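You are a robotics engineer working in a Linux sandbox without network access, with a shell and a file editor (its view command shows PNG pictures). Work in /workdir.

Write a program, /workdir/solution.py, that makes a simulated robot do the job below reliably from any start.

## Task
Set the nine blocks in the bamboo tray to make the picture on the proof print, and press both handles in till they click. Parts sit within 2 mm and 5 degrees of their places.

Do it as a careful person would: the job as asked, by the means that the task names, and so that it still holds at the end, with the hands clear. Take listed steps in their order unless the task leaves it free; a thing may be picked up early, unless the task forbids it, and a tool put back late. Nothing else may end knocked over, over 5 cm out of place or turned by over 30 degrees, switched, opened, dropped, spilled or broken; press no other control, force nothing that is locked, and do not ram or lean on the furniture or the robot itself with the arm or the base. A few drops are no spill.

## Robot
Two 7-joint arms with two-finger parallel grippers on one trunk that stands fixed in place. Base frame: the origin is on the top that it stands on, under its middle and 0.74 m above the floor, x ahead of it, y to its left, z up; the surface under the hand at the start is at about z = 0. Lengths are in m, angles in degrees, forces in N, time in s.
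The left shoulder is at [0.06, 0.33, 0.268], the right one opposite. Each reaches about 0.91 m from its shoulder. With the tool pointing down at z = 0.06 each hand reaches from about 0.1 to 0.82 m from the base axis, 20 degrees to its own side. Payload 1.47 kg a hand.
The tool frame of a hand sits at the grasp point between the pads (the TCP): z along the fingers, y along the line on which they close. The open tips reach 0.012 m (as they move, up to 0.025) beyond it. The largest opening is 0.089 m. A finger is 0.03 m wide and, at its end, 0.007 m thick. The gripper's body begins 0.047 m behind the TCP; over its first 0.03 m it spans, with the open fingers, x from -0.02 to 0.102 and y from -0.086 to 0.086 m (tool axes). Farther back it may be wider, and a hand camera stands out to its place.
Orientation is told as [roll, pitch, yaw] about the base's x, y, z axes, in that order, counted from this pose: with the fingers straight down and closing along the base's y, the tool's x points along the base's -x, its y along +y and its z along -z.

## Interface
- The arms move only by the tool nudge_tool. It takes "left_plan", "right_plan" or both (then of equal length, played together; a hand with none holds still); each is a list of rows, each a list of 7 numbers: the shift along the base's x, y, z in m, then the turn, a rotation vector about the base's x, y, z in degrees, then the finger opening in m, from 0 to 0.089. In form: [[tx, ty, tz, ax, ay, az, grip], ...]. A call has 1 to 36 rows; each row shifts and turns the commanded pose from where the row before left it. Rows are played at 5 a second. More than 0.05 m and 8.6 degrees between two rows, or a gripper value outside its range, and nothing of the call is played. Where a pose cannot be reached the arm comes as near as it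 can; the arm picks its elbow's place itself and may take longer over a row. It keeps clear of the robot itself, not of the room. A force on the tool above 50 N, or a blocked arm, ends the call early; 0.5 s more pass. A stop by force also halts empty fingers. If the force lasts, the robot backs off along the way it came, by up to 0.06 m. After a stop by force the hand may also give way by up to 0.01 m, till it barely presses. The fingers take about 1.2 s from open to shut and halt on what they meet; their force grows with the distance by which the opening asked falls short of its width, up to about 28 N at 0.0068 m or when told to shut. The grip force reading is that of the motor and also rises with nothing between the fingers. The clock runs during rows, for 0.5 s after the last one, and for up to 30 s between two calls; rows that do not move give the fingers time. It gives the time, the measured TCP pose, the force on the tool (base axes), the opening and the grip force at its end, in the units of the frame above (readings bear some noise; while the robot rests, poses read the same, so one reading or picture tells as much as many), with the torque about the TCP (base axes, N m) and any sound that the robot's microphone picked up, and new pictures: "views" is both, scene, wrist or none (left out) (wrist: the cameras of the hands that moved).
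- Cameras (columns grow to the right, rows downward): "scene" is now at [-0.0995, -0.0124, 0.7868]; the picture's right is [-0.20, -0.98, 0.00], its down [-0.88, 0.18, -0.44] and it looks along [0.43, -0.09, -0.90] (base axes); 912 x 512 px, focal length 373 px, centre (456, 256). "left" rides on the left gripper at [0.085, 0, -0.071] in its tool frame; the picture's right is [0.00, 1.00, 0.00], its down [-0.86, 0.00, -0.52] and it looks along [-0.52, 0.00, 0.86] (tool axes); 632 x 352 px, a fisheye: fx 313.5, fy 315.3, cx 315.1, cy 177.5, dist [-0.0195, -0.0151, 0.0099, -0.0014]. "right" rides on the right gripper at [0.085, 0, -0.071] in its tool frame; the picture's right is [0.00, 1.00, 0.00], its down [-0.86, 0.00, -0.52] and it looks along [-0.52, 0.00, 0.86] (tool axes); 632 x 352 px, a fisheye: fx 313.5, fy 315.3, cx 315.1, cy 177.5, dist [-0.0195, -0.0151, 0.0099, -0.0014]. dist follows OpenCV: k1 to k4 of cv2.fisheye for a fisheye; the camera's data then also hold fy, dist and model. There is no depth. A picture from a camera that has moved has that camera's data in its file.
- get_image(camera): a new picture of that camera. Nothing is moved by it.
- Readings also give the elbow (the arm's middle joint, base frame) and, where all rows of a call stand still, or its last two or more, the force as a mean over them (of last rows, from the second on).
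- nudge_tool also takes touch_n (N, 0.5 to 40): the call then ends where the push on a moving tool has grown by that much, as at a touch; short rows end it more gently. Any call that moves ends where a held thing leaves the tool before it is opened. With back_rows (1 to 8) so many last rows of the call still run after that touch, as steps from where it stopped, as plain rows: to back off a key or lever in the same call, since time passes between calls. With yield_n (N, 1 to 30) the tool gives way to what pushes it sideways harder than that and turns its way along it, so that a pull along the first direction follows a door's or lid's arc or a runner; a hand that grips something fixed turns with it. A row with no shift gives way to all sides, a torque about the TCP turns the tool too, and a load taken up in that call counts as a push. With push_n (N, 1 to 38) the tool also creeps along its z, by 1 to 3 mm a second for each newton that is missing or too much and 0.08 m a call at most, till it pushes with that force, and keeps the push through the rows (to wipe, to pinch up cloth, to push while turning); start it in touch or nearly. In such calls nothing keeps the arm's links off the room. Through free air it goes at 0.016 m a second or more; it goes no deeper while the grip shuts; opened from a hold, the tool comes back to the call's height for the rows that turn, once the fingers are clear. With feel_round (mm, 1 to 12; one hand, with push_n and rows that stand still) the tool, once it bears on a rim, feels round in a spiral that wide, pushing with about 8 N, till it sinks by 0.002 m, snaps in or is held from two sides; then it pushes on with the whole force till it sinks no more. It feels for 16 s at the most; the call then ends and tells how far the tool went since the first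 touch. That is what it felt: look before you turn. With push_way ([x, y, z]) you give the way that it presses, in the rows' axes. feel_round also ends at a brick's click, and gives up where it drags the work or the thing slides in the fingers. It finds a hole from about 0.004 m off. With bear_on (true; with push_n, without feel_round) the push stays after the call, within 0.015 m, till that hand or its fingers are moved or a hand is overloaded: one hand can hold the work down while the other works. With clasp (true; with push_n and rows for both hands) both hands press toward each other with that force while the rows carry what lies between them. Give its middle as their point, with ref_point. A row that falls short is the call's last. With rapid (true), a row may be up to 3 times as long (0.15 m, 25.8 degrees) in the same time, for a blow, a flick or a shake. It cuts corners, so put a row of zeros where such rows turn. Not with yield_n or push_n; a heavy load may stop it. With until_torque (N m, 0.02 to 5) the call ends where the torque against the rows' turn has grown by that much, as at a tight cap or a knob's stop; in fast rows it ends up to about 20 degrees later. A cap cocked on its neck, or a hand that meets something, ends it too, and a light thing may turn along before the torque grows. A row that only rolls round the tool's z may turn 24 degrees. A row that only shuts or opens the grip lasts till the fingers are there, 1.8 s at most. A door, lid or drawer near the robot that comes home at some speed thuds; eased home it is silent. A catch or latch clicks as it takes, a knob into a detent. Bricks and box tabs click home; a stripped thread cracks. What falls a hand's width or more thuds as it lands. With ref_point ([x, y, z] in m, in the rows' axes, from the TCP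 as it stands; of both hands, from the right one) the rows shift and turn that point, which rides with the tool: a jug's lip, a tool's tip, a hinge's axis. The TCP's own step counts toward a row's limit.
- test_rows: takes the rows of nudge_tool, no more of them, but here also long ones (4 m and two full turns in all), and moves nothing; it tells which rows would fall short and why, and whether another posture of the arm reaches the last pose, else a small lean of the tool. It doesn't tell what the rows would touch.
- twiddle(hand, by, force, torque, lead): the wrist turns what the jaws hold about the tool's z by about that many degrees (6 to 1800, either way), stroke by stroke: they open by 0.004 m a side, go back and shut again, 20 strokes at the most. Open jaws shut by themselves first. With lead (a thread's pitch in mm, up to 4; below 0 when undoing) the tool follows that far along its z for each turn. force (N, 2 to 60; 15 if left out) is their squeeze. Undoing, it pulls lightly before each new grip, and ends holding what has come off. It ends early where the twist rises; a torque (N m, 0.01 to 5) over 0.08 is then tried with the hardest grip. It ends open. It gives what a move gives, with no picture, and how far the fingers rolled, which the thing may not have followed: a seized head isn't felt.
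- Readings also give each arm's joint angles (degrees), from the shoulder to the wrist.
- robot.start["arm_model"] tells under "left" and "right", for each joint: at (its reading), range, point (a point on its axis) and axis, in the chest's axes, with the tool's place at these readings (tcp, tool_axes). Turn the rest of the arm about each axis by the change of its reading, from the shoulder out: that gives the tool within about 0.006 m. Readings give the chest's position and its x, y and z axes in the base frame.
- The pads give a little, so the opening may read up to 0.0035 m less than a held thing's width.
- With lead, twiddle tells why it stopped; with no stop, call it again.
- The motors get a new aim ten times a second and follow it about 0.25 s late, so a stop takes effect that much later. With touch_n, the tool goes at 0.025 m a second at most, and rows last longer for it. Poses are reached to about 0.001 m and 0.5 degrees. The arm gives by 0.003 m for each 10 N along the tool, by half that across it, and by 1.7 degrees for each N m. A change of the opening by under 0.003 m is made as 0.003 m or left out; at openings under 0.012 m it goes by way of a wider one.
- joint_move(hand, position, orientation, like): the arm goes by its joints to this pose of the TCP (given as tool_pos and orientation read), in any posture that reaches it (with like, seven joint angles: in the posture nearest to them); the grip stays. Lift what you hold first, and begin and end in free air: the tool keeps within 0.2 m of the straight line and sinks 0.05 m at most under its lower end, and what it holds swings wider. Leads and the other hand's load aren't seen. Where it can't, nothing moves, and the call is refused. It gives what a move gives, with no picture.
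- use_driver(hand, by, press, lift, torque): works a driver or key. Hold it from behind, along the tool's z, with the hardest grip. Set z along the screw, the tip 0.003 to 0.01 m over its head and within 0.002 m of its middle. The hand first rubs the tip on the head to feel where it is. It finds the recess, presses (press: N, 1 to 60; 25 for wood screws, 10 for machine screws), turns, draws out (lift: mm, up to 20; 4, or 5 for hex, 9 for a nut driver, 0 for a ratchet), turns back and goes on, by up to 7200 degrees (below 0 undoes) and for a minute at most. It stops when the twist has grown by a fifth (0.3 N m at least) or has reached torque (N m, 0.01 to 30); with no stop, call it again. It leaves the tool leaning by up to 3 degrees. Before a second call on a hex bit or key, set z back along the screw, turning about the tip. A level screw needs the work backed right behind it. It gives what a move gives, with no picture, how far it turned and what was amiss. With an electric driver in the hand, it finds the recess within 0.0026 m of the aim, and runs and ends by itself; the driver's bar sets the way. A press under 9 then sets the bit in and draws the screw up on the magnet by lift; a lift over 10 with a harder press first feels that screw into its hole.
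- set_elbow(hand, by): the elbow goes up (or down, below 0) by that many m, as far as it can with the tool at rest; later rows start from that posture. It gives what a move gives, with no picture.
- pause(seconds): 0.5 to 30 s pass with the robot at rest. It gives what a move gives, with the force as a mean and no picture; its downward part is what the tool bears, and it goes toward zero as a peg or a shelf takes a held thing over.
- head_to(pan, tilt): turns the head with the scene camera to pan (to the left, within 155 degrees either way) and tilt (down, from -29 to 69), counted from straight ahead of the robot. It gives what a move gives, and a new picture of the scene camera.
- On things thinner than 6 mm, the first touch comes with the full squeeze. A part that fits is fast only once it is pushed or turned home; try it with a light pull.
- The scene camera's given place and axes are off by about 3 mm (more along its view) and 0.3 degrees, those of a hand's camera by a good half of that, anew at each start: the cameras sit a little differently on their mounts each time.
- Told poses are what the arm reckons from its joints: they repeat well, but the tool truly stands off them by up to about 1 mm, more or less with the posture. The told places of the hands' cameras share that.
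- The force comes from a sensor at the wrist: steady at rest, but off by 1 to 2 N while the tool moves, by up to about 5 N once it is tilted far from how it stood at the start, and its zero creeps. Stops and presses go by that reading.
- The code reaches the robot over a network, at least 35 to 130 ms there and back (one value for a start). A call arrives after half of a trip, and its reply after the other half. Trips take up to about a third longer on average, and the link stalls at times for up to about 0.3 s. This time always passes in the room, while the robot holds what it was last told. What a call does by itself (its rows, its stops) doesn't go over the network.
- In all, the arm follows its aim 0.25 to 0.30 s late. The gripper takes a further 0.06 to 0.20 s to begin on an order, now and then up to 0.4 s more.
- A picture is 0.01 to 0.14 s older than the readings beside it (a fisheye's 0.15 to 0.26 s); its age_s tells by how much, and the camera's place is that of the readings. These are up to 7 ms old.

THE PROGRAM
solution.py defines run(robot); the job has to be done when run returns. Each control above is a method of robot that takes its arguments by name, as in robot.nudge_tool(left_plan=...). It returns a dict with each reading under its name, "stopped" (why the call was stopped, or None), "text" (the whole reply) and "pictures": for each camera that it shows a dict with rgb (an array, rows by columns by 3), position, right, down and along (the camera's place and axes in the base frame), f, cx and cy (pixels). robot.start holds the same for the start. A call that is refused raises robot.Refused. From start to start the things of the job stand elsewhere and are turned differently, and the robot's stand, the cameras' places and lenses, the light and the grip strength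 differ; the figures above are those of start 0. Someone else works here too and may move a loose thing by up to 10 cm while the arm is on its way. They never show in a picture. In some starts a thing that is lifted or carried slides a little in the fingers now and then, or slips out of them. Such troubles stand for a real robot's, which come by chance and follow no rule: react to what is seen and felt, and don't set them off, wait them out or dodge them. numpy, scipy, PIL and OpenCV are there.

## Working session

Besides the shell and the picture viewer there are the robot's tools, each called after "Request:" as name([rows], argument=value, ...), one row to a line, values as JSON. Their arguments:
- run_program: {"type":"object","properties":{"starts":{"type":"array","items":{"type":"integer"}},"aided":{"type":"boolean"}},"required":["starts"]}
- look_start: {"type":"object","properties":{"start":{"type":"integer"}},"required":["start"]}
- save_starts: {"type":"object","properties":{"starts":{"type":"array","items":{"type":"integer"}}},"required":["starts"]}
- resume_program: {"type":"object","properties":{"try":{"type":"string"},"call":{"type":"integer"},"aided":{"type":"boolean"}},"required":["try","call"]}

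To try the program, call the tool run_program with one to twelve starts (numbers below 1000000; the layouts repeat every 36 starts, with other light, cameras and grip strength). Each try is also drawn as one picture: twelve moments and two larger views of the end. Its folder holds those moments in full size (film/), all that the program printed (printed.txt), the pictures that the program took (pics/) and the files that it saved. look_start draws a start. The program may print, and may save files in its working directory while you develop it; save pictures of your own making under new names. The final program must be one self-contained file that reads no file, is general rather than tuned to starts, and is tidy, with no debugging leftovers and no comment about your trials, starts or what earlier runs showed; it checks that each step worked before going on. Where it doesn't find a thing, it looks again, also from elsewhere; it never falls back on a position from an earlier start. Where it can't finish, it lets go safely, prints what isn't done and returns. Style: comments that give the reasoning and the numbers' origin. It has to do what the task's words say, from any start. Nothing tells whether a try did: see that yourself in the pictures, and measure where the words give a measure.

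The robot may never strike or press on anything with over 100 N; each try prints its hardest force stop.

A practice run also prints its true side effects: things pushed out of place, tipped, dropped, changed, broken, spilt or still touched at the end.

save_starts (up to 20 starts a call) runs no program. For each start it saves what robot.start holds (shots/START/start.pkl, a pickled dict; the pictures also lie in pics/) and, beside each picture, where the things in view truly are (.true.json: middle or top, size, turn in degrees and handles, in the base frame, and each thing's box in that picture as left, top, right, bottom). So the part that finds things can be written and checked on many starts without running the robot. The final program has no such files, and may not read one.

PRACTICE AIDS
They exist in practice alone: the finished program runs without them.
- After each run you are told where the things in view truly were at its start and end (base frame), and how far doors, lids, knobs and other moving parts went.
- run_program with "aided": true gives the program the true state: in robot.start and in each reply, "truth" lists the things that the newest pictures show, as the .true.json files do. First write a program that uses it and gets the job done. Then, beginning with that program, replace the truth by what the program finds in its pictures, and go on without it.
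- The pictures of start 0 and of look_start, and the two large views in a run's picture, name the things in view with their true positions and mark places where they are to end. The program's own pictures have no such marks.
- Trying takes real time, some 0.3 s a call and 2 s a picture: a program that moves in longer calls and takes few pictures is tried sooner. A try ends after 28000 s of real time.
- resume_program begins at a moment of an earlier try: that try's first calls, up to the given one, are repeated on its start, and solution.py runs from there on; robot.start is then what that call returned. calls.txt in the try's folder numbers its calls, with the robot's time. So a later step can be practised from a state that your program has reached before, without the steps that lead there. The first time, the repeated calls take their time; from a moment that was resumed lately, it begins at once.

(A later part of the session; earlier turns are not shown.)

View /workdir/runs/030_start146/film.png

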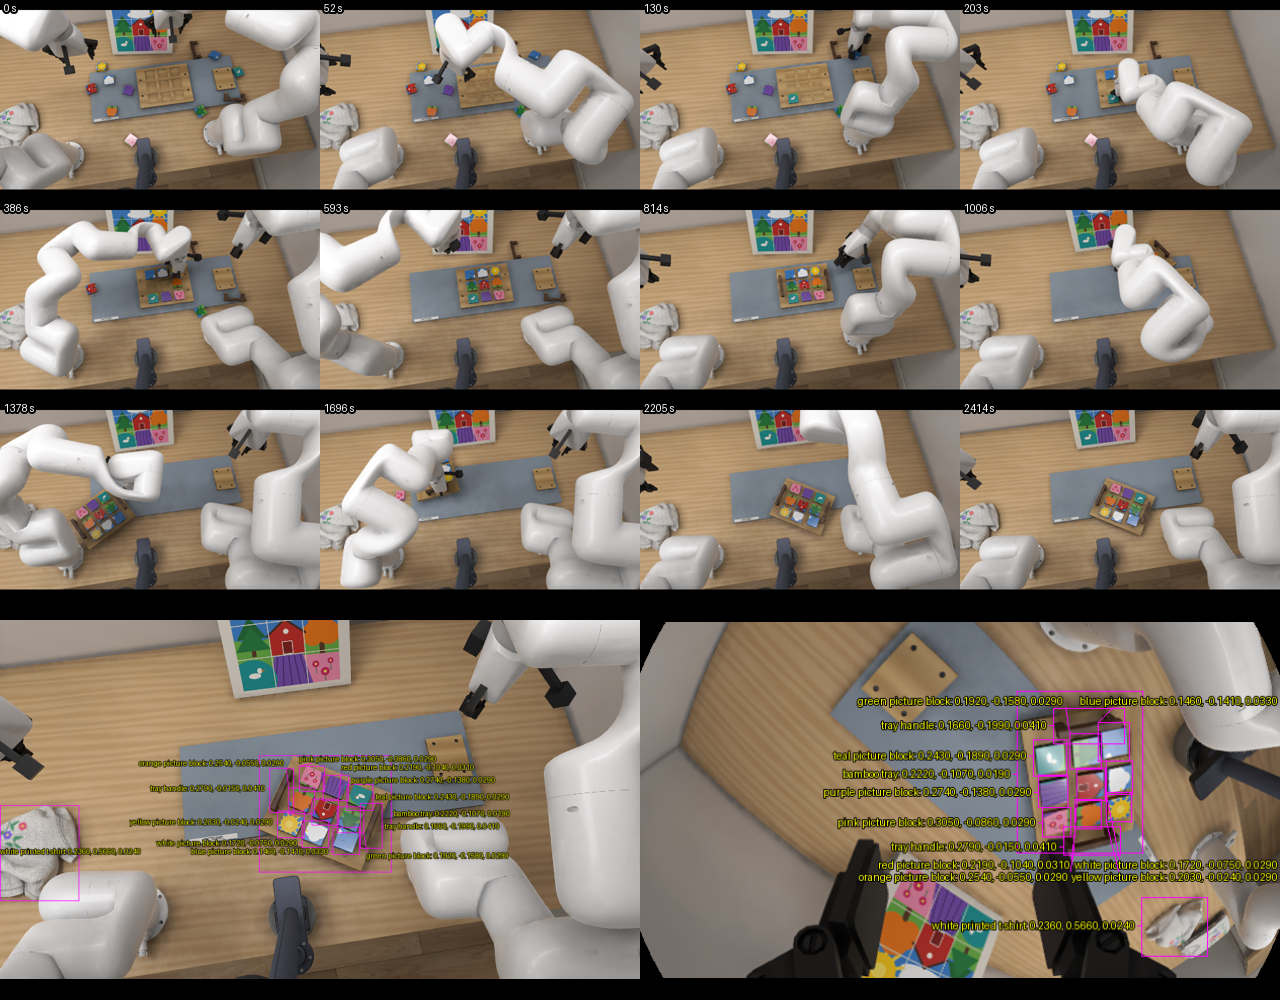

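```bash
cd /workdir; cat src/p5_task.py
```

```text
# ------------------------------------------------------------------------------------------
# The job
# ------------------------------------------------------------------------------------------
# at is the tool in the part's frame as the fingers close, held once the part has turned to them.
Grasp = collections.namedtuple('Grasp', 'cost at opening held')
Plan = collections.namedtuple('Plan', 'cost arm grasp')
USUAL_EFFORT = 150           # about what any move to a grasp costs
PASSING, DETOUR = 200, 1000  # the costs of a handover, and of laying a part down in between
TRIES = 8                    # for each part
TIME_LIMIT = 5400            # s: five times what the job takes
NO_POSTURES = np.zeros((0, 7)), np.zeros(0)
LEANS = (0, 12, -12, 24, -24)            # of the hand, about the line on which its fingers close
# For a handover the two hands, each 30 mm wide, share the bar with 4 mm between them. The one
# that takes a lying handle has a finger between the posts, which are 66 mm apart.
GIVING, TAKING = .015, .019
WHOLE_BAR = .0075            # how far the tips go past the bar's middle in a grasp from its top
LYING_BAR = .0043            # and at one that lies: they then stay 2.7 mm over the ground


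def pinch(frame, along, depth, lean, width):
    """The tool for a grasp from the frame's +z side, closing along its y. The tips go past the
    origin by depth, along counts toward the hand's camera, and a leaning tip is raised by as
    much as its corner dips."""
    return (frame @ pose((-along, 0, .0105 * np.sin(np.radians(abs(lean))) - depth))
            @ turn(Y, lean) @ pose(tip_reach(width) * Z, DOWN))


def bar_pinch(roll, yaw, along, depth, lean=0):
    """Across a handle's bar: from its top (roll 0), from a side or from the pegs' end."""
    return pinch(pose(BAR_AT) @ turn(Y, roll) @ turn(Z, yaw), along, depth, lean, Handle.width)


def block_pinch(frame, along=0, lean=0):
    """The tips are 5 mm over its foot, so that they stay 1 mm over the tray when it is seated."""
    return pinch(frame, along, .001, lean, Block.width)


def block_grasps():
    """Upright, wide open and in the middle where there is room."""
    for yaw, lean, along, opening in itertools.product(
            range(0, 360, 90), LEANS, (0, .008, -.008), (.060, .053)):
        at = block_pinch(turn(Z, yaw), along, lean)
        yield Grasp(8 * abs(lean) + 5000 * abs(along) + 40 * (opening < .058), at, opening, at)


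def handle_grasps():
    """A standing handle is taken round its whole bar. At one that lies beside something, the
    hand may come in askew, rolled about the bar, and with its tips less deep."""
    standing = [(0, along, lean, WHOLE_BAR, 0) for along in (TAKING, 0) for lean in LEANS]
    depths = [(LYING_BAR, 0), *itertools.product((LYING_BAR, .0015), (13, -13))]
    lying = [(roll, along, lean, depth, askew) for roll in (90, -90, 180)
             for along, lean in [(GIVING, 0), (-GIVING, 0)] + [(0, lean) for lean in LEANS]
             for depth, askew in depths]
    openings = {.030: 0, .021: 40}       # and their costs
    for (roll, along, lean, depth, askew), yaw, opening in itertools.product(
            standing + lying, (90, -90), openings):
        cost = 8 * (abs(lean) + abs(askew)) + 5000 * (TAKING - abs(along))
        at, held = (bar_pinch(angle, yaw, along, depth, lean) for angle in (roll + askew, roll))
        yield Grasp(cost + openings[opening] + 100 * (depth < LYING_BAR), at, opening, held)
    # Where its bar lies against something it is taken by a post, 4 mm clear of the bar. That is
    # far from its middle, and dearer than nearly all grasps of the bar.
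    for y, roll, yaw, opening in itertools.product(
            (-HOLE_Y, HOLE_Y), (90, -90), (0, 180), openings):
        post = pose((0, y, -.010)) @ turn(Y, roll) @ turn(Z, yaw)
        at = pinch(post, 0, LYING_BAR, 0, Handle.width)
        yield Grasp(200 + openings[opening], at, opening, at)


BLOCK_GRASPS = sorted(block_grasps(), key=cost_of)
HANDLE_GRASPS = sorted(handle_grasps(), key=cost_of)


def taking_grasp(part, in_hand):
    """Where the other hand can take a part from its top that is held from elsewhere, or None."""
    held = inv(in_hand)
    if isinstance(part, Back) and held[2, 2] < 0:
        return block_pinch(squared(held[:3, :3]) @ turn(Z, 90))
    off_middle, across_bar = abs(held[1, 3]), abs(held[1, 2]) < .2
    if isinstance(part, Handle) and held[2, 2] > -.5 and across_bar and off_middle > GIVING / 2:
        along = TAKING + max(GIVING - off_middle, 0)
        return bar_pinch(0, 90 * np.sign(held[1, 3]), along, WHOLE_BAR)
    return None


def over(T, hand, back=Z):
    """The pose from which the hand comes down on T, against the way back."""
    return shifted(T, back * max(CRUISE - bottom(moved_balls(T, hand)), 0) / back[2])


def clearance(T, hand, back, solids):
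    """The least gap round the hand on its last 7 cm to T; at the very end it may touch down."""
    poses = np.array([shifted(T, back * way) for way in (.0015, .005, .01, .02, .035, .05, .07)])
    return solids.gap(moved_balls(poses, hand)).min()


class Job(Scene):
    # -- planning -------------------------------------------------------------------------
    def access(self, arm, T, hand, back, *touched, gap=FINGER_GAP, alone=True):
        """The postures from which the arm can come down on T, and what each would cost. If it
        works alone, the other arm will be parked by then."""
        if tilt(-T[:3, 2]) < 55:
            room = self.room(arm, alone)
            tall = Solids(room.boxes[1:], np.vstack([room.balls, arm.column_balls()]))
            near = clearance(T, hand, back, TABLE + self.parts(*touched))
            wide = clearance(T, hand, back, tall)
            if near > gap and wide > .006:
                above = over(T, hand, back)
                q, cost = arm.approach([above, T], room, hand)
                return q, (cost + 1e5 * max(.004 - near, 0) + 1e4 * max(.025 - wide, 0)
                           + self.shun(arm, T) + self.shun(arm, above))
        return NO_POSTURES

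    def grasp_access(self, arm, part, grasp, gap=FINGER_GAP):
        T, hand = part.pose @ grasp.at, arm.hand_balls(grasp.opening)
        # The tips reach 2.5 mm farther as they close, and must not brush over another part then.
        tips = moved_balls(T @ pose(.0025 * Z), hand[hand[:, 2] > hand[:, 2].max() - .003])
        if self.parts(part, self.tray, self.board).gap(tips) < gap:
            return NO_POSTURES
        return self.access(arm, T, hand, -T[:3, 2], part, gap=gap)

    def seat_access(self, arm, part, in_hand, seat):
        hand = np.vstack([arm.hand_balls(part.release), moved_balls(in_hand, part.outline)])
        T = self.tray.pose @ seat @ inv(in_hand)
        return self.access(arm, T, hand, Z, part, self.tray, self.board)

    def onward_costs(self, arm, part, in_hand, q):
        """What it will cost to seat the part once it is held like that, from each posture."""
        taken, costs = taking_grasp(part, in_hand), [np.full(len(q), DETOUR)]
        for seat in part.seats:
            if taken is None:
                ends, cost = self.seat_access(arm, part, in_hand, seat)
                extra = np.maximum(ways(q, ends, True) - USUAL_EFFORT, 0)
                costs.append((extra + cost).min(1, initial=np.inf))
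            else:
                _, cost = self.seat_access(self.other(arm), part, inv(taken), seat)
                costs.append(np.full(len(q), PASSING + cost.min(initial=np.inf)))
        return np.min(costs, 0)

    def plan(self, part):
        """The best arm and grasp. One that can't seat the part comes last: it only serves to
        lay the part down where there is more room."""
        best = Plan(np.inf, None, None)
        grasps = HANDLE_GRASPS if part in self.handles else BLOCK_GRASPS
        for grasp, arm in itertools.product(grasps, self.arms):
            least = grasp.cost + self.using(arm, part.pose[:3, 3]) + (0 if part.seats else DETOUR)
            if least + USUAL_EFFORT < best.cost:
                q, cost = self.grasp_access(arm, part, grasp)
                cost = least + np.maximum(cost + ways(arm.q, q, False)[0], USUAL_EFFORT)
                if cost.min(initial=np.inf) < best.cost:
                    cost += self.onward_costs(arm, part, inv(grasp.held), q) if part.seats else 0
                    best = min(best, Plan(cost.min(), arm, grasp), key=cost_of)
        return best

    # -- touching a part ------------------------------------------------------------------
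    def finger_plan(self, part, arms, alone=True):
        """The best way to set the shut fingers on the middle of its top: cost, arm, tool pose."""
        top = apply(part.pose, part.heart) + (BAR[0] if part in self.handles else BLOCK[2]) * Z
        along = unit(part.pose[:3, 1] * (1, 1, 0))
        frame, options = pose(top, np.c_[np.cross(along, Z), along, Z]), []
        for arm, yaw, lean in itertools.product(arms, range(0, 360, 90), (0, 25, -25)):
            T = pinch(frame @ turn(Z, yaw), 0, 0, lean, 0)
            cost = arm.effort(*self.access(arm, T, arm.hand_balls(0), Z, part, alone=alone))
            options.append((cost + self.using(arm, top) + 20 * abs(lean), arm, T))
        return min(options, key=cost_of)

    def finger_on(self, part, arms, alone=True):
        """Set the shut fingers on it, lightly. Returns the arm, and how much too high it met it."""
        cost, arm, T = self.finger_plan(part, arms, alone)
        if cost == np.inf:
            raise Trouble(f'no finger can get at the {part.name}')
        if alone:
            self.park(self.other(arm))
        self.go(arm, over(T, arm.hand_balls(0)), T)
        self.grip(arm, 0)
        # In motion the force reads up to 2 N off, so 3 N is the lightest touch that is sure.
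        for height, step, force in ((.009, .015, 6), (-.006, .001, 3)):
            if self.line(arm, shifted(T, height * Z), step, touch_n=force)['stopped']:
                return arm, arm.tool[2, 3] - T[2, 3]
        self.setbacks.append((arm, T))
        raise Trouble(f'the finger did not meet the {part.name}')

    def drag_free(self, part):
        """Where no grasp fits, a finger tip draws the part to the nearest place where one does."""
        start, others, options = part.pose, self.parts(part) + MAST, []
        outline = moved_balls(start, part.outline) + (0, 0, .005, 0)     # low edges don't stop it
        for far, angle in lattice((.003, .02, .045), range(0, 360, 45)):
            way = apply(turn(Z, angle), far * X)
            gap = min(others.gap(outline + np.r_[share * way, 0]) for share in (.5, 1))
            if gap > min(others.gap(outline), 0) - .001:
                part.pose = shifted(start, way)
                options.append((self.plan(part).cost + 2000 * far, way))
        part.pose = start
        cost, way = min(options, key=cost_of, default=(np.inf, None))
        if cost == np.inf:
            raise Trouble(f'there is no room to take the {part.name}')
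        arm, _ = self.finger_on(part, self.arms)
        self.line(arm, shifted(arm.aim, -.0015 * Z))         # some 3 N, for the friction
        self.line(arm, shifted(arm.aim, way), .003, touch_n=12)
        part.pose = shifted(start, way)
        self.rise(arm)

    # -- taking a part --------------------------------------------------------------------
    def reach_for(self, part):
        """Go over the part, and down once two pictures on the way show it where it was planned."""
        for tries in range(5):
            if not self.find(part):
                raise Trouble(f'the {part.name} is nowhere to be seen')
            _, arm, grasp = self.plan(part)
            if arm is None:
                if tries % 2:        # after a second look
                    self.drag_free(part)
                part.missing, part.blur = True, np.inf
                continue
            T = part.pose @ grasp.at
            try:
                self.park(self.other(arm))
                self.go(arm, over(T, arm.hand_balls(grasp.opening), -T[:3, 2]), T,
                        onward=functools.partial(self.onward_costs, arm, part, inv(grasp.held)))
            except Trouble:
                continue
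            self.grip(arm, grasp.opening)
            if self.sees_at(arm, part, grasp):
                self.line(arm, part.pose @ grasp.at @ pose(-.03 * Z), .012)
                if self.sees_at(arm, part, grasp):
                    return arm, grasp
            self.rise(arm)
        raise Trouble(f'the hands could not get at the {part.name}')

    def sees_at(self, arm, part, grasp):
        """Does a new picture show the part so near its place that the grasp can follow it?"""
        planned = part.pose @ grasp.at
        if self.snap(arm) is not part.seen_in:
            self.setbacks.append((arm, planned))
            part.missing = True
            return False
        off, turned = apart(part.pose @ grasp.at, planned)
        return off < .02 and turned < 15 and len(self.grasp_access(arm, part, grasp, 0)[0]) > 0

    def close_on(self, arm, part, grasp):
        T = part.pose @ grasp.at
        self.line(arm, T @ pose(-.022 * Z))
        self.steer(arm, T, .003, touch_n=4)
        if apart(arm.tool, T)[0] > .003:
            self.setbacks.append((arm, T))
            raise Trouble(f'a finger landed on something beside the {part.name}')
        self.squeeze(arm, part)

    def squeeze(self, arm, part):
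        """12 mm under its width gives the full grip, and shows at once when it is gone."""
        self.grip(arm, part.width - .012)
        if abs(arm.width - part.width) > .003:
            self.grip(arm, part.release)
            self.setbacks.append((arm, arm.tool))
            raise Trouble(f'the fingers missed the {part.name}')

    def pick(self, part):
        arm, grasp = self.reach_for(part)
        self.close_on(arm, part, grasp)
        arm.load, part.in_hand = part, inv(grasp.held)
        self.line(arm, arm.aim @ pose(-.015 * Z), .005)
        self.rise(arm)
        return arm

    def fit_load(self, arm, *views):
        """See how the load really sits in the fingers."""
        part = arm.load
        T, support = part.fit_held(part.pose, views, self.screens(part), arm.tool)
        if support < .4:
            raise Trouble(f'the {part.name} is not seen in the fingers')
        part.pose, part.in_hand = T, inv(arm.tool) @ T

    def meeting(self, giver, taken):
        """The giver's pose for a handover: the hands point toward each other, each from its own
        side, as low over the table and as steeply down as their two grasps allow."""
        held, best = inv(giver.load.in_hand), (np.inf, None)
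        across = unit(held[:3, 2] - taken[:3, 2])
        side = unit(np.cross(across, held[:3, 1]))
        frame = pose(R=[side, across, np.cross(side, across)])
        hands = [(arm, at, arm.hand_balls(), self.room(arm, True))
                 for arm, at in ((giver, held), (self.other(giver), taken))]
< truncated lines 281-331 >
...quared(DOWN @ part.in_hand[:3, :3])
        outline, others = moved_balls(upright, part.outline), self.parts(part, self.board)
        hand = np.vstack([arm.hand_balls(part.release), moved_balls(part.in_hand, part.outline)])
        height = BOARD_TOP - HOLDER_TOP - bottom(outline) + .005
        for x, y, yaw in lattice(np.arange(-.57, -.05, .06), (-.05, 0, .05), range(0, 360, 60)):
            place = self.board.pose @ flat(x, y, height, yaw)
            if others.gap(moved_balls(place, outline)) > .025:
                T = place @ upright @ inv(part.in_hand)
                cost = arm.effort(*self.access(arm, T, hand, Z, part))
                options.append((cost + 1000 * abs(place[1, 3]), T))
        cost, T = min(options, key=cost_of, default=(np.inf, None))
        if cost == np.inf:
            raise Trouble(f'there is no room to lay the {part.name} down')
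        return T

    def set_aside(self, arm):
        """Lay the load down in a free place, or else the way that it was lifted."""
        for _ in range(3):
            with contextlib.suppress(Trouble):
                self.park(self.other(arm))
                T = self.free_place(arm)
                self.go(arm, over(T, arm.hand_balls()), T)
                down = shifted(arm.aim, -self.lowest(arm) * Z)
                break
        else:
            down = self.lifted(arm, 0)
        self.line(arm, down, .003, touch_n=3)
        self.grip(arm, arm.unload().release)

    def view_of_tray(self, arm):
        view = self.snap(arm)
        if view is not self.tray.seen_in:
            raise Trouble('the tray is not where it was')
        return view

    def sight_block(self, arm, height):
        """One picture of both block and tray, so that the camera's own errors drop out. The
        block's height over the tray tells how far along the line of sight it is."""
        block, view = arm.load, self.view_of_tray(arm)
        self.fit_load(arm, view)
        seen = bottom(moved_balls(inv(self.tray.pose) @ block.pose, block.outline))
        middle = view.at_height(block.pose[:3, 3], block.pose[2, 3] + height - seen)
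        block.pose = pose(middle, block.pose[:3, :3])
        block.in_hand = inv(arm.tool) @ block.pose

    def bring_viewer(self, arm):
        """The hand's own camera looks along the bar; the other hand's is to look across it."""
        handle, along = arm.load, (-BAR[1], -HOLE_Y, HOLE_Y, BAR[1])
        points = apply(handle.pose, lattice([0], along, (-.02, 0, .02)))
        for distance, angles in ((.20, (0, 20, -20)), (.24, (0, 25, -25, 50, -50))):
            directions = [(handle.pose @ turn(Z, side + angle) @ turn(Y, lean))[:3, 2]
                          for side in (0, 180) for angle in angles for lean in (42, 52)]
            if self.aim_camera(points, distance, directions):
                break

    def both_views(self, arm):
        """Each picture is tied to the tray that it shows, so that the two arms' errors drop out."""
        side = self.snap(self.other(arm))
        usable = side is self.tray.seen_in and not self.parked(self.other(arm))
        from_tray = inv(self.tray.pose) @ side.pose
        own = self.view_of_tray(arm)
        return [side.changed(pose=self.tray.pose @ from_tray), own] if usable else [own]

    def sight_handle(self, arm):
        views = self.both_views(arm)
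        self.fit_load(arm, views[0])
        self.fit_load(arm, *views)

    def drops_in(self, arm, seat):
        """The pegs have 0.25 mm of play, but chamfered ends. Between fingers that are 2.5 mm
        loose on each side the handle can't topple, and finds the holes by its own weight."""
        in_hand, held, handle = arm.load.in_hand, arm.load.pose, arm.unload()
        self.grip(arm, handle.width + .005)
        views, others = self.both_views(arm), self.screens(handle)
        dropped = self.tray.pose @ pose((PEG_LENGTH - LOOSE_DEPTH) * Z) @ seat
        if handle.support_at(dropped, views, others) > .8 * handle.support_at(held, views, others):
            handle.pose = dropped
            return True
        self.squeeze(arm, handle)
        arm.load, handle.in_hand, handle.missing = handle, in_hand, False
        return False

    def seat(self, arm):
        """Put the load into its pocket, or its holes, and let go. Returns the seat."""
        part, is_block = arm.load, isinstance(arm.load, Block)
        costs = [arm.effort(*self.seat_access(arm, part, part.in_hand, seat))
                 for seat in part.seats]
        if min(costs) == np.inf:
            raise Trouble(f'the {part.name} cannot be seated from this grasp')
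        seat = part.seats[np.argmin(costs)]
        T = self.tray.pose @ seat @ inv(part.in_hand)
        self.go(arm, over(T, arm.hand_balls()), T)
        view = self.view_of_tray(arm)
        if is_block:
            self.fit_load(arm, view)
        # It is first set on the rim, 2.5 mm aside: that tells the tool's height when it is not in.
        on_rim = pose(part.depth * Z) @ seat
        T = self.tray.pose @ on_rim @ inv(part.in_hand) @ pose(.0025 * Y)
        self.line(arm, shifted(T, .012 * Z), .01, touch_n=6)
        self.touch_down(arm, T, .007)
        rim = arm.tool[2, 3]
        if not is_block:
            self.bring_viewer(arm)
        # Should two tries at the sighted place fail, the next ones feel round it, by its play.
        for beside in .0007 * np.array([0 * X, 0 * X, X, -X, Y, -Y]):
            if is_block:
                self.sight_block(arm, arm.tool[2, 3] - rim)
            else:
                self.sight_handle(arm)
            T = self.tray.pose @ on_rim @ inv(part.in_hand) @ pose(beside)
            self.line(arm, shifted(arm.aim, (rim + .005 - arm.tool[2, 3]) * Z))
            self.touch_down(arm, T, part.depth + .003)
            sunk = (arm.tool[2, 3] < rim - .6 * part.depth
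                    or not is_block and self.drops_in(arm, seat))
            if sunk:
                break
            if arm.tool[2, 3] > rim + .6 * part.depth:       # it has slid down between the fingers
                rim = arm.tool[2, 3]
        if arm.load:
            arm.unload()
        self.grip(arm, part.release)
        self.line(arm, shifted(arm.aim, .03 * Z), .006)
        if not sunk:
            raise Trouble(f'the {part.name} does not go in')
        return seat

    # -- clicking a handle home -----------------------------------------------------------
    def hold_tray(self, arm, seat):
        """Where a handle juts out over the board's edge, pressing it would tip the tray. A finger
        that just touches a block at the far end prevents that."""
        if abs((inv(self.board.pose) @ self.tray.pose @ seat)[1, 3]) > BOARD[1]:
            far = [self.tiles[row, 0 if seat[0, 3] > 0 else 2] for row in range(3)]
            block = min(far, key=lambda block: cost_of(self.finger_plan(block, [arm], False)))
            with contextlib.suppress(Trouble):
                self.finger_on(block, [arm], False)

    def press(self, arm):
        """Press down till something clicks, and ease off again. A catch takes up to 40 N, and
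        the robot stops at 50. The arm gives by 3 to 7 mm for each 10 N, and sideways too. A
        slanted push jams the pegs, so each step of 2 mm also takes back what the tool has
        strayed and what pushes it aside (1.5 mm for each 10 N)."""
        clicks, touch, idle, way = self.clicks, arm.tool[:3, 3], arm.force, 0 * Z
        while self.clicks == clicks:
            push, moved = arm.force - idle, arm.tool[:3, 3] - touch
            if push[2] >= 42 or moved[2] <= -.006 or way[2] < -.04:
                break
            step = (.00015 * push - moved) * (1, 1, 0) - .002 * Z
            way += step
            if self.line(arm, shifted(arm.aim, step))['stopped']:
                break
        self.line(arm, shifted(arm.aim, .005 * Z - way), .004)
        return self.clicks > clicks

    def press_home(self, arm, handle, seat):
        """Press on the bar's middle with the shut fingers. A light touch first tells by its
        height that the pegs are in their holes: on the rim it would stand 7 mm higher."""
        top = self.tray.pose @ seat @ pose(BAR_AT + BAR[2] * Z)
        T = min((pinch(top @ turn(Z, yaw), 0, 0, 0, 0) for yaw in (90, -90)),
                key=lambda T: apart(T, arm.tool)[1])
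        self.line(arm, shifted(T, .02 * Z), opening=0)
        self.grip(arm, 0)
        self.line(arm, shifted(T, -.005 * Z), .002, touch_n=3)
        if abs(arm.tool[2, 3] - T[2, 3]) > .004:
            raise Trouble(f'the {handle.name} is not in its holes')
        self.hold_tray(self.other(arm), seat)
        if not self.press(arm):
            raise Trouble(f'the {handle.name} does not click')

    # -- one part, from where it lies to where it belongs ---------------------------------
    def place(self, part):
        arm = self.pick(part)
        if taking_grasp(part, part.in_hand) is not None:
            arm = self.hand_over(arm)
        seat = self.seat(arm)
        if isinstance(part, Handle):
            self.press_home(arm, part, seat)
        self.note_seat(part, seat)
        if isinstance(part, Block):
            self.confirm([part], self.snap(arm))
        self.rise(arm)

    def confirm(self, blocks, view=None):
        """A block is to be done again if none of four views shows it in its pocket, the right
        way round; glare can spoil any one of them."""
        for _ in range(4):
            if blocks and self.find(self.tray):
                points = np.vstack([apply(block.pose, block.outline[::9, :3]) for block in blocks])
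                view = view or self.look_at(points, .27)
                if view and view is self.tray.seen_in:
                    blocks = [block for block in blocks if not block.shows_at(block.pose, view)]
                view = None
        for block in blocks:
            self.note_seat(block, None)

    def turn_over(self):
        """Which block it is, and how it is turned, shows once it lies face up."""
        try:
            self.set_aside(self.hand_over(self.pick(self.back)))
            self.back.missing = True
        finally:
            for block in self.blocks:
                if block.missing and self.back.pose is not None:
                    block.pose = pose(self.back.pose[:3, 3])

    def note_seat(self, part, seat):
        part.seat, part.missing = seat, seat is None
        part.pose = part.pose if seat is None else self.tray.pose @ seat
        self.tray.fill([thing for thing in self.things if thing.seat is not None])

    # -- the whole job --------------------------------------------------------------------
    def free_hands(self):
        """Lay down whatever is held, and bring both hands up clear of the parts."""
        for arm in sorted(self.arms, key=lambda arm: arm.load is not None):
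            with contextlib.suppress(Slip):
                if arm.load:
                    self.set_aside(arm)
            if arm.width > arm.opening + .003:
                self.grip(arm, min(arm.width + .006, OPEN))
            self.rise(arm)

    def next_part(self, todo, failures):
        """From right to left, so that the arms change over once. A part that costs as much as
        several moves is in a tight place, and waits till those round it are gone."""
        if not self.back.missing and failures[self.back] < TRIES:
            return self.back
        ready = sorted((part for part in todo if not part.missing),
                       key=lambda part: (failures[part], part.pose[1, 3]))
        cost = functools.cache(lambda part: self.plan(part).cost)
        return next((part for part in ready if cost(part) < 550), None) or min(
            ready, key=lambda part: min(cost(part), 3 * DETOUR) + DETOUR * failures[part],
            default=todo[0])

    def set_all(self, parts):
        failures, sought = collections.Counter(), set()
        while todo := [part for part in parts if part.seat is None and failures[part] < TRIES]:
            if self.time > TIME_LIMIT:
                raise Trouble('it is taking too long')
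            # What is missing may lie in the way of the rest, so it is looked for first.
            sought |= {part for part in todo if part not in sought and not self.find(part)}
            if not any(self.find(self.tray) for _ in range(2)):
                raise Trouble('the tray is nowhere to be seen')
            part = self.next_part(todo, failures)
            try:
                if part is self.back:
                    sought.clear()
                    failures[part] += 1
                    self.turn_over()
                else:
                    failures[part] += TRIES // 2 if part.missing else 1
                    self.place(part)
            except Slip:
                self.free_hands()
            except Trouble:
                self.setbacks += [(arm, arm.tool) for arm in self.arms if not self.parked(arm)]
                self.free_hands()

    def inspect(self):
        """Look at the blocks, then feel for any that stands proud: on a rim its top is at least
        2.5 mm higher, where the finger tips touch it."""
        self.confirm([block for block in self.blocks if block.seat is not None])
        if self.left_over(self.blocks):
            return
        # One hand feels them all, as the two arms' errors differ.
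        arm = min(self.arms, key=lambda arm: sum(
            min(cost_of(self.finger_plan(block, [arm])), DETOUR) for block in self.blocks))
        heights = {}
        for block in self.blocks:
            with contextlib.suppress(Trouble):
                _, heights[block] = self.finger_on(block, [arm])
        self.rise(arm)
        for block, height in heights.items():
            if height > np.median(list(heights.values())) + .0017:
                self.note_seat(block, None)

    @staticmethod
    def left_over(parts):
        return [part.name for part in parts if part.seat is None]

    def do(self):
        self.read_print()
        self.survey()
        if not self.find(self.board):
            raise Trouble('the board is nowhere to be seen')
        for _ in range(3):
            self.set_all(self.blocks)
            self.inspect()
            if not self.left_over(self.blocks):
                self.set_all(self.handles)
                self.inspect()
                if not self.left_over(self.blocks + self.handles):
                    return
        raise Trouble('three rounds of tries were not enough')


def run(robot):
    job = Job(robot)
    try:
        job.do()
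        print('Done: the nine blocks make the picture, and both handles have clicked home.')
    except Trouble as trouble:
        blocks = ['the blocks'] if job.unread_tiles() else job.left_over(job.blocks)
        print(f'Not done: {trouble}.')
        print('Not in place:', '; '.join(blocks + job.left_over(job.handles)))
    with contextlib.suppress(Trouble):
        job.free_hands()
        for arm in job.arms:
            job.park(arm)
```

```bash
cd /workdir; head -c 1500 runs/030_start146/calls.txt; echo; awk '{print}' runs/030_start146/calls.txt | cut -c1-200 | sed -n 420,640p
```

```text
1 13.4 s nudge_tool
2 14.8 s nudge_tool
3 17.1 s joint_move
4 19.1 s joint_move
5 21.1 s joint_move
6 23.1 s joint_move
7 25.1 s joint_move
8 26.2 s pause
9 26.3 s get_image
10 30.5 s joint_move
11 31.9 s joint_move
12 33.7 s joint_move
13 35.0 s joint_move
14 36.1 s pause
15 36.3 s get_image
16 41.4 s joint_move
17 42.5 s pause
18 42.6 s get_image
19 45.9 s joint_move
20 47.0 s pause
21 47.1 s get_image
22 51.3 s joint_move
23 52.4 s pause
24 52.5 s get_image
25 58.6 s joint_move
26 60.4 s joint_move
27 61.5 s pause
28 61.6 s get_image
29 65.4 s joint_move
30 66.5 s pause
31 66.6 s get_image
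32 69.0 s joint_move
33 70.1 s pause
34 70.2 s get_image
35 72.3 s joint_move
36 73.9 s joint_move
37 75.3 s joint_move
38 76.7 s nudge_tool
39 77.8 s pause
40 78.0 s get_image
41 80.0 s nudge_tool
42 81.2 s pause
43 81.3 s get_image
44 82.4 s nudge_tool
45 84.7 s nudge_tool
46 86.1 s nudge_tool
47 87.3 s nudge_tool
48 89.4 s nudge_tool
49 91.6 s joint_move
50 93.3 s joint_move
51 94.4 s pause
52 94.5 s get_image
53 97.3 s nudge_tool
54 98.4 s nudge_tool
55 99.2 s nudge_tool
56 100.0 s nudge_tool
57 101.7 s nudge_tool
58 102.8 s pause
59 102.9 s get_image
60 104.2 s nudge_tool
61 105.1 s nudge_tool
62 105.9 s nudge_tool
63 106.7 s nudge_tool
64 109.2 s nudge_tool
65 110.5 s nudge_tool
66 112.3 s nudge_tool
67 113.4 s pause
68 113.5 s get_image
69 115.0 s nudge_tool
70 117.4 s joint_move
71 119.7 s joint_move
72 121.5 s nudge_tool
73 122.6 s pause
74 122.7 s get_image
75 124.9 s nudge_too
420 601.6 s nudge_tool
421 602.8 s pause
422 602.9 s get_image
423 604.9 s nudge_tool
424 606.0 s pause
425 606.1 s get_image
426 607.7 s nudge_tool
427 610.0 s nudge_tool
428 611.4 s nudge_tool
429 612.8 s nudge_tool
430 614.5 s nudge_tool
431 624.4 s joint_move
432 626.0 s joint_move
433 627.6 s joint_move
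434 629.6 s joint_move
435 631.6 s joint_move
436 633.0 s nudge_tool
437 634.2 s pause
438 634.3 s get_image
439 635.9 s nudge_tool
440 638.1 s nudge_tool
441 639.5 s nudge_tool
442 640.8 s nudge_tool
443 644.2 s nudge_tool
444 645.7 s joint_move
445 648.1 s joint_move
446 650.6 s joint_move
447 652.4 s joint_move
448 653.7 s joint_move
449 655.1 s joint_move
450 656.2 s pause
451 656.3 s get_image
452 659.0 s nudge_tool
453 660.0 s nudge_tool
454 660.9 s nudge_tool
455 661.7 s nudge_tool
456 663.3 s nudge_tool
457 667.9 s joint_move
458 670.6 s joint_move
459 672.6 s joint_move
460 673.7 s pause
461 673.8 s get_image
462 675.0 s pause
463 675.1 s get_image
464 676.6 s nudge_tool
465 677.4 s nudge_tool
466 678.2 s nudge_tool
467 679.0 s nudge_tool
468 682.2 s nudge_tool
469 683.4 s nudge_tool
470 685.3 s nudge_tool
471 686.3 s nudge_tool
472 687.1 s nudge_tool
473 690.1 s nudge_tool
474 691.0 s nudge_tool
475 691.8 s nudge_tool
476 692.6 s nudge_tool
477 693.5 s nudge_tool
478 694.3 s nudge_tool
479 695.1 s nudge_tool
480 696.0 s nudge_tool
481 696.8 s nudge_tool
482 697.7 s nudge_tool
483 698.5 s nudge_tool
484 699.4 s nudge_tool
485 701.6 s nudge_tool
486 702.6 s nudge_tool
487 706.9 s joint_move
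488 708.7 s joint_move
489 711.0 s joint_move
490 713.2 s joint_move
491 715.3 s joint_move
492 716.1 s nudge_tool
493 717.2 s pause
494 717.3 s get_image
495 719.2 s nudge_tool
496 720.3 s pause
497 720.4 s get_image
498 721.5 s nudge_tool
499 723.8 s nudge_tool
500 725.2 s nudge_tool
501 726.6 s nudge_tool
502 728.5 s nudge_tool
503 732.7 s joint_move
504 734.4 s joint_move
505 736.2 s joint_move
506 738.7 s joint_move
507 740.1 s nudge_tool
508 741.2 s pause
509 741.3 s get_image
510 742.9 s nudge_tool
511 745.2 s nudge_tool
512 746.6 s nudge_tool
513 747.9 s nudge_tool
514 751.3 s nudge_tool
515 753.9 s joint_move
516 755.5 s joint_move
517 757.7 s joint_move
518 759.5 s joint_move
519 760.7 s joint_move
520 761.9 s joint_move
521 763.1 s joint_move
522 764.3 s joint_move
523 765.4 s pause
524 765.5 s get_image
525 768.3 s nudge_tool
526 769.3 s nudge_tool
527 770.2 s nudge_tool
528 771.1 s nudge_tool
529 772.8 s nudge_tool
530 774.3 s joint_move
531 775.5 s joint_move
532 777.9 s joint_move
533 780.2 s joint_move
534 781.3 s pause
535 781.4 s get_image
536 782.8 s pause
537 782.9 s get_image
538 784.4 s nudge_tool
539 785.5 s nudge_tool
540 786.3 s nudge_tool
541 787.1 s nudge_tool
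542 790.3 s nudge_tool
543 791.6 s nudge_tool
544 793.4 s nudge_tool
545 794.4 s nudge_tool
546 795.3 s nudge_tool
547 798.3 s nudge_tool
548 799.1 s nudge_tool
549 799.9 s nudge_tool
550 800.8 s nudge_tool
551 801.6 s nudge_tool
552 802.5 s nudge_tool
553 803.3 s nudge_tool
554 804.1 s nudge_tool
555 805.0 s nudge_tool
556 806.8 s nudge_tool
557 807.8 s nudge_tool
558 809.8 s joint_move
559 812.1 s joint_move
560 813.5 s joint_move
561 815.4 s joint_move
562 817.0 s joint_move
563 818.6 s joint_move
564 819.5 s nudge_tool
565 820.6 s pause
566 820.7 s get_image
567 821.9 s nudge_tool
568 823.0 s pause
569 823.1 s get_image
570 824.1 s nudge_tool
571 826.4 s nudge_tool
572 827.8 s nudge_tool
573 829.5 s nudge_tool
574 831.2 s nudge_tool
575 832.8 s nudge_tool
576 833.9 s pause
577 834.0 s get_image
578 839.4 s joint_move
579 844.4 s nudge_tool
580 845.6 s nudge_tool
581 846.9 s nudge_tool
582 849.1 s joint_move
583 850.2 s pause
584 850.3 s get_image
585 854.6 s joint_move
586 856.0 s nudge_tool
587 857.1 s pause
588 857.2 s get_image
589 858.3 s nudge_tool
590 859.4 s pause
591 859.5 s get_image
592 860.6 s nudge_tool
593 862.8 s nudge_tool
594 864.2 s nudge_tool
595 865.7 s nudge_tool
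596 867.3 s nudge_tool
597 868.7 s nudge_tool
598 869.8 s pause
599 869.9 s get_image
600 875.7 s joint_move
601 880.5 s nudge_tool
602 881.7 s nudge_tool
603 882.7 s nudge_tool
604 884.8 s joint_move
605 885.9 s pause
606 886.0 s get_image
607 889.4 s nudge_tool
608 890.5 s pause
609 890.6 s get_image
610 894.6 s nudge_tool
611 895.8 s pause
612 895.9 s get_image
613 899.9 s joint_move
614 901.0 s pause
615 901.1 s get_image
616 905.5 s joint_move
617 906.9 s nudge_tool
618 908.0 s pause
619 908.1 s get_image
620 909.3 s nudge_tool
621 910.4 s pause
622 910.5 s get_image
623 911.7 s nudge_tool
624 914.0 s nudge_tool
625 915.4 s nudge_tool
626 917.0 s nudge_tool
627 919.5 s nudge_tool
628 920.9 s nudge_tool
629 922.0 s pause
630 922.1 s get_image
631 927.7 s nudge_tool
632 929.8 s nudge_tool
633 931.8 s nudge_tool
634 934.0 s joint_move
635 935.1 s pause
636 935.3 s get_image
637 941.3 s joint_move
638 942.2 s nudge_tool
639 943.3 s pause
640 943.4 s get_image
```

```bash
cd /workdir; cat src/p3_motion.py
```

```text
# ------------------------------------------------------------------------------------------
# Moving the arms
# ------------------------------------------------------------------------------------------
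CEILING_OF_PARTS = .068      # a handle that is seated in the tray, the tallest part, ends at 0.064
CRUISE = .085                # the lowest point of hand and load at the ends of a long move
ARM_GAP, FINGER_GAP = .010, .0015      # kept round the ball outlines, and at the tips in a grasp
JOINT_WEIGHTS = np.array([1, 1, .7, .7, .4, .4, .3])     # about how far each joint moves things


def cost_of(option):
    """Options are tuples that begin with their cost. All costs count in weighted degrees of joint
    motion: each risk is priced at the detour that is worth making to avoid it."""
    return option[0]


def ways(a, b, loaded):
    """The cost of going from each of the postures a to each of b. To bend the wrist the other
    way tips the hand by some 45 degrees, from where a load that slips falls badly."""
    a, b = np.atleast_2d(a, b)
    flips = a[:, 5:6] * b[:, 5] < 0
    return cdist(a * JOINT_WEIGHTS, b * JOINT_WEIGHTS) + (350 if loaded else 40) * flips


class Trouble(Exception):
    """A step didn't work out; the caller looks again and tries anew."""


class Slip(Exception):
    """The load has left the fingers, so whatever was being done with it is over."""


class Arm(Kinematics):
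    def __init__(self, side, start):
        super().__init__(side, start)
        self.side, self.outward = side, np.sign(self.shoulder[1])
        self.opening, self.load = OPEN, None         # the opening asked, and the part held
        self.read(start)
        self.aim = self.tool                         # the commanded pose
        self.waypoints = np.vstack([self.spread_postures((.1, -.2), (.5, .55), 500),
                                    self.spread_postures((-.08, .12), (.12, .22), 80)])
        self.trail = self.q[None]                    # the last route: a way out of a tight place

    def read(self, reply):
        angles = Rotation.from_euler('xyz', reply[self.side + '_orientation'], degrees=True)
        self.tool = pose(reply[self.side + '_tool_pos'], angles.as_matrix() @ DOWN)
        self.q = np.array(reply[self.side + '_joint angles'])
        self.width = reply[self.side + '_grip_width']
        self.force = np.array(reply[self.side + '_ft_force'])
        if self.load:
            self.load.pose = self.tool @ self.load.in_hand

    def unload(self):
        part, self.load = self.load, None
        part.in_hand, part.blur = None, np.inf
        return part

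    def spread_postures(self, low, high, count):
        """Postures to route through, with the hand pointing about down over a stretch of table:
        the work area, or the gap between the mast and the arm's own column."""
        rng, found = np.random.default_rng(0), []
        while len(found) < count:
            place = rng.uniform((*low, .12), (*high, rng.choice((.16, .42)))) * (1, self.outward, 1)
            q = self.solve(varied(flat(*place, rng.uniform(0, 360)) @ pose(R=DOWN),
                                  np.r_[0, 0, 0, rng.normal(0, .15, 3)]), 12)
            q = q[self.slack(q) > 10]
            found += list(rng.permutation(q)[:2])
        return np.array(found)

    def hand_balls(self, width=None):
        """Gripper and load in the tool's frame; with a width, the bare gripper at that opening."""
        balls = [BODY_BALLS, finger_balls(self.width if width is None else width)]
        if self.load and width is None:
            balls.append(moved_balls(self.load.in_hand, self.load.outline))
        return np.vstack(balls)

    def solids(self, spare=0.):
        """The whole arm as an obstacle, its links made thicker by spare."""
        links, hand = self.arm_balls(self.q)[0][0] + (0, 0, 0, spare), self.hand_balls()
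        return Solids(moved_boxes(self.tool, finger_boxes(self.width)),
                      np.vstack([links, moved_balls(self.tool, hand[hand[:, 3] > 0])]))

    def own_gap(self, links, hand):
        """Distance of the wrist and the hand from this arm's own column and upper arm."""
        outer = np.concatenate([links[:, -len(LINK_BALLS[-1]):], hand[:, hand[0, :, 3] > 0]], 1)
        upper = links[:, :len(LINK_BALLS[0]) + len(LINK_BALLS[1])]
        between = np.linalg.norm(outer[:, :, None, :3] - upper[:, None, :, :3], axis=-1)
        return np.minimum((between - outer[:, :, None, 3] - upper[:, None, :, 3]).min((1, 2)),
                          Solids(balls=self.column_balls()).gap(np.concatenate([outer, hand], 1)))

    def links_gap(self, links, hand, solids):
        """How far the links keep from the solids, from the arm itself and over all the parts."""
        over_parts = bottom(links) - CEILING_OF_PARTS
        return np.min([solids.gap(links), self.own_gap(links, hand), over_parts], 0)

    def strain(self, q):
        """A cost for postures that joint_move may refuse or alter: the elbow folded up, stuck
        out to either side, or low."""
        elbow = self.links(q)[2][:, :3, 3] - self.shoulder
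        return (6 * np.maximum(q[:, 3] - 150, 0) + 1500 * np.maximum(np.abs(elbow[:, 1]) - .18, 0)
                + .6 * np.maximum(np.abs(q[:, 1]) - 50, 0) ** 2)

    def postures(self, T, solids, hand):
        """The postures that reach T with the links clear, and how awkward each one is."""
        q = self.solve(T, 4)
        q = q[self.slack(q) > 5]
        if not len(q):
            return q, np.zeros(0)
        hands = np.broadcast_to(moved_balls(T, hand), (len(q), *hand.shape))
        gap = self.links_gap(self.arm_balls(q)[0], hands, solids)
        # The controller shifts the elbow a little during rows: so room to spare counts, and
        # so does distance from the joint limits, a stretched elbow and a straight wrist.
        room = np.min([self.slack(q), q[:, 3] - 20, np.abs(q[:, 5]) - 10], 0)
        cost = 3 * np.maximum(25 - room, 0) + 2000 * np.maximum(.05 - gap, 0) + self.strain(q)
        return q[gap > ARM_GAP], cost[gap > ARM_GAP]

    def approach(self, poses, solids, hand):
        """Like postures, for the first pose, if the arm can go on from it to the others."""
        q, cost = self.postures(poses[-1], solids, hand)
        for T in poses[-2::-1]:
            if not len(q):
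                break
            before, own = self.postures(T, solids, hand)
            jump = cdist(before, q, 'chebyshev')
            onward = np.where(jump < 25, cost, np.inf).min(1, initial=np.inf)
            q, cost = before[onward < np.inf], np.maximum(own, onward)[onward < np.inf]
        return q, cost

    def effort(self, q, cost):
        """The cost of the best of some postures, with the way there."""
        return np.min(cost + ways(self.q, q, self.load), initial=np.inf)

    def room_and_fall(self, q, solids):
        """For each posture: the room that is left over the gaps to be kept, and how far a load
        would fall. Behind the robot's feet it would miss the table."""
        links, tool = self.arm_balls(q)
        hand = moved_balls(tool, self.hand_balls())
        gap = np.minimum(self.links_gap(links, hand, solids), solids.gap(hand))
        fall = bottom(hand) + TABLE_HEIGHT * (tool[:, 0, 3] < -.09)
        return np.minimum(gap - ARM_GAP, bottom(hand) - CEILING_OF_PARTS), fall * bool(self.load)

    def route(self, goals, cost, solids):
        """Postures from here to the best goal, joined by clear straight lines in joint space.
        Lines are checked only once they lie on the shortest route."""
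        best = np.argsort(cost + ways(self.q, goals, self.load)[0])
        best = best[np.unique(np.round(goals[best] / 25), axis=0, return_index=True)[1]]
        nodes = np.vstack([self.q, goals[best], self.trail, self.waypoints])
        ends = np.arange(1, 1 + len(best))
        room, fall = self.room_and_fall(nodes, solids)
        # Each stop costs a little, and more so where a load that slips would fall far.
        toll = 10 + self.strain(nodes) / 2 + 600 * np.maximum(fall - .12, 0)
        direct = ways(nodes, nodes, self.load)
        length = direct + toll[:, None]
        length[:, 1 + len(best):][:, room[1 + len(best):] < 0] = np.inf
        clear = set()
        for _ in range(300):
            far, before = dijkstra(length, indices=0, return_predecessors=True)
            path = [ends[np.argmin(far[ends] + cost[best])]]
            if far[path[0]] == np.inf:
                break
            while path[0]:
                path.insert(0, before[path[0]])
            unchecked = [pair for pair in zip(path, path[1:]) if pair not in clear]
            for a, b in unchecked:
                steps = int(np.abs((nodes[b] - nodes[a]) * JOINT_WEIGHTS).sum() / 2.5) + 2
                line = np.linspace(nodes[a], nodes[b], steps)
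                room_on_line, fall_on_line = self.room_and_fall(line, solids)
                # An end that is already tight may be left, or reached, by a line no tighter.
                if room_on_line.min() < min(0, room[a], room[b]) - .001:
                    length[a, b] = np.inf
                    # Lines that pass close by the same posture are likely blocked as well.
                    via = ways(line[room_on_line.argmin()], nodes, self.load)
                    length += 30 * (via + via.T < direct + 3)
                    break
                clear.add((a, b))
                if (higher := fall_on_line.max() - max(fall[a], fall[b])) > .06:
                    length[a, b] += 200 + 1500 * higher
                    break
            else:
                self.trail = nodes[path]
                return self.trail
        raise Trouble(f'no clear way for the {self.side} arm')


class Mover:
    """The robot's calls, with the readings kept."""

    def __init__(self, robot):
        self.robot = robot
        self.arms = self.left, self.right = Arm('left', robot.start), Arm('right', robot.start)
        self.clicks, self.time = 0, 0.

    def other(self, arm):
        return self.right if arm is self.left else self.left

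    def call(self, control, **arguments):
        try:
            reply = getattr(self.robot, control)(**arguments)
        except self.robot.Refused as refusal:
            raise Trouble(f'{control} was refused: {refusal}') from None
        for arm in self.arms:
            arm.read(reply)
            # Rows count from the commanded pose; after a stop that is no longer where they led.
            off, turned = apart(arm.aim, arm.tool)
            if reply['stopped'] or off > .003 or turned > 2:
                arm.aim = arm.tool
        self.time = reply['time']
        self.clicks += len(re.findall('heard:.*(snap|click)', reply['text']))
        lost = 'held thing left' in str(reply['stopped'])
        for arm in self.arms:
            # The pads give by 3.5 mm at most, so an opening 5 mm short has nothing in it.
            if arm.load and (lost or arm.width < arm.load.width - .005):
                part = arm.unload()
                part.missing = True
                raise Slip(f'the {part.name} slipped out of the fingers')
        return reply

    def swing(self, arm, route):
        """Follow a route. joint_move picks its own way, so it is given short pieces, and none
        that tips a load by the 30 degrees that it refuses."""
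        for a, b in zip(route, route[1:]):
            pointing = arm.links(np.linspace(a, b, 21))[-1][:, :3, 2]
            tipping = 20 * np.degrees(np.linalg.norm(np.diff(pointing, axis=0), axis=1).max())
            pieces = max(np.abs((b - a) * JOINT_WEIGHTS).max() / 35, tipping / 26 * bool(arm.load))
            stops = np.linspace(a, b, int(pieces) + 2)
            for since, q in zip(stops, stops[1:]):
                if stopped := self.turn_joints(arm, since, q)['stopped']:
                    self.turn_joints(arm, arm.q, since)     # away from what it met, as it came
                    raise Trouble(f'the {arm.side} arm was stopped on its way: {stopped}')
                T = arm.links(q)[-1][0]
                off, turned = apart(arm.tool, T)
                if off > .005 or turned > 3 or np.abs(arm.q - q).max() > 30:
                    raise Trouble(f'the {arm.side} arm did not come out as planned')
                arm.aim = T

    def turn_joints(self, arm, since, q):
        """From one posture to the next. Where joint_move refuses that, it is played as rows."""
        path = arm.links(np.linspace(since, q, 31)[1:])[-1]
        angles = Rotation.from_matrix(path[-1, :3, :3] @ DOWN).as_euler('xyz', degrees=True)
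        try:
            return self.call('joint_move', hand=arm.side, position=path[-1, :3, 3].tolist(),
                             orientation=angles.tolist(), like=q.tolist())
        except Trouble:
            return self.play(arm, path)

    def play(self, arm, poses, **options):
        """One row to each of the poses. Rows are played to 0.1 mm, so they are rounded here,
        and each makes up for the rounding of the one before."""
        rows = []
        for T in poses:
            d = difference(arm.aim, T)
            shift, spin = np.round(d[:3], 4), np.round(np.degrees(d[3:]), 1)
            arm.aim = varied(arm.aim, np.r_[shift, np.radians(spin)])
            rows.append([*shift.tolist(), *spin.tolist(), arm.opening])
        return self.call('nudge_tool', **{arm.side + '_plan': rows}, **options)

    def line(self, arm, T, step=.02, opening=None, **options):
        """Move the tool straight to T, in rows of about that step, of which a call takes 36."""
        arm.opening = arm.opening if opening is None else opening
        way, turned = apart(arm.aim, T)
        shares = np.linspace(0, 1, min(int(max(way / step, turned / 6)), 35) + 2)[1:]
        poses = [varied(arm.aim, share * difference(arm.aim, T)) for share in shares]
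        return self.play(arm, poses, **options)

    def grip(self, arm, opening):
        return self.line(arm, arm.aim, opening=opening)

    def steer(self, arm, T, step=.02, **options):
        """Like line, but make up for how far the tool stands off its aim, some 0.5 mm. That
        stays the same for as long as the joints keep turning the same way."""
        return self.line(arm, varied(T, difference(arm.tool, arm.aim)), step, **options)
```

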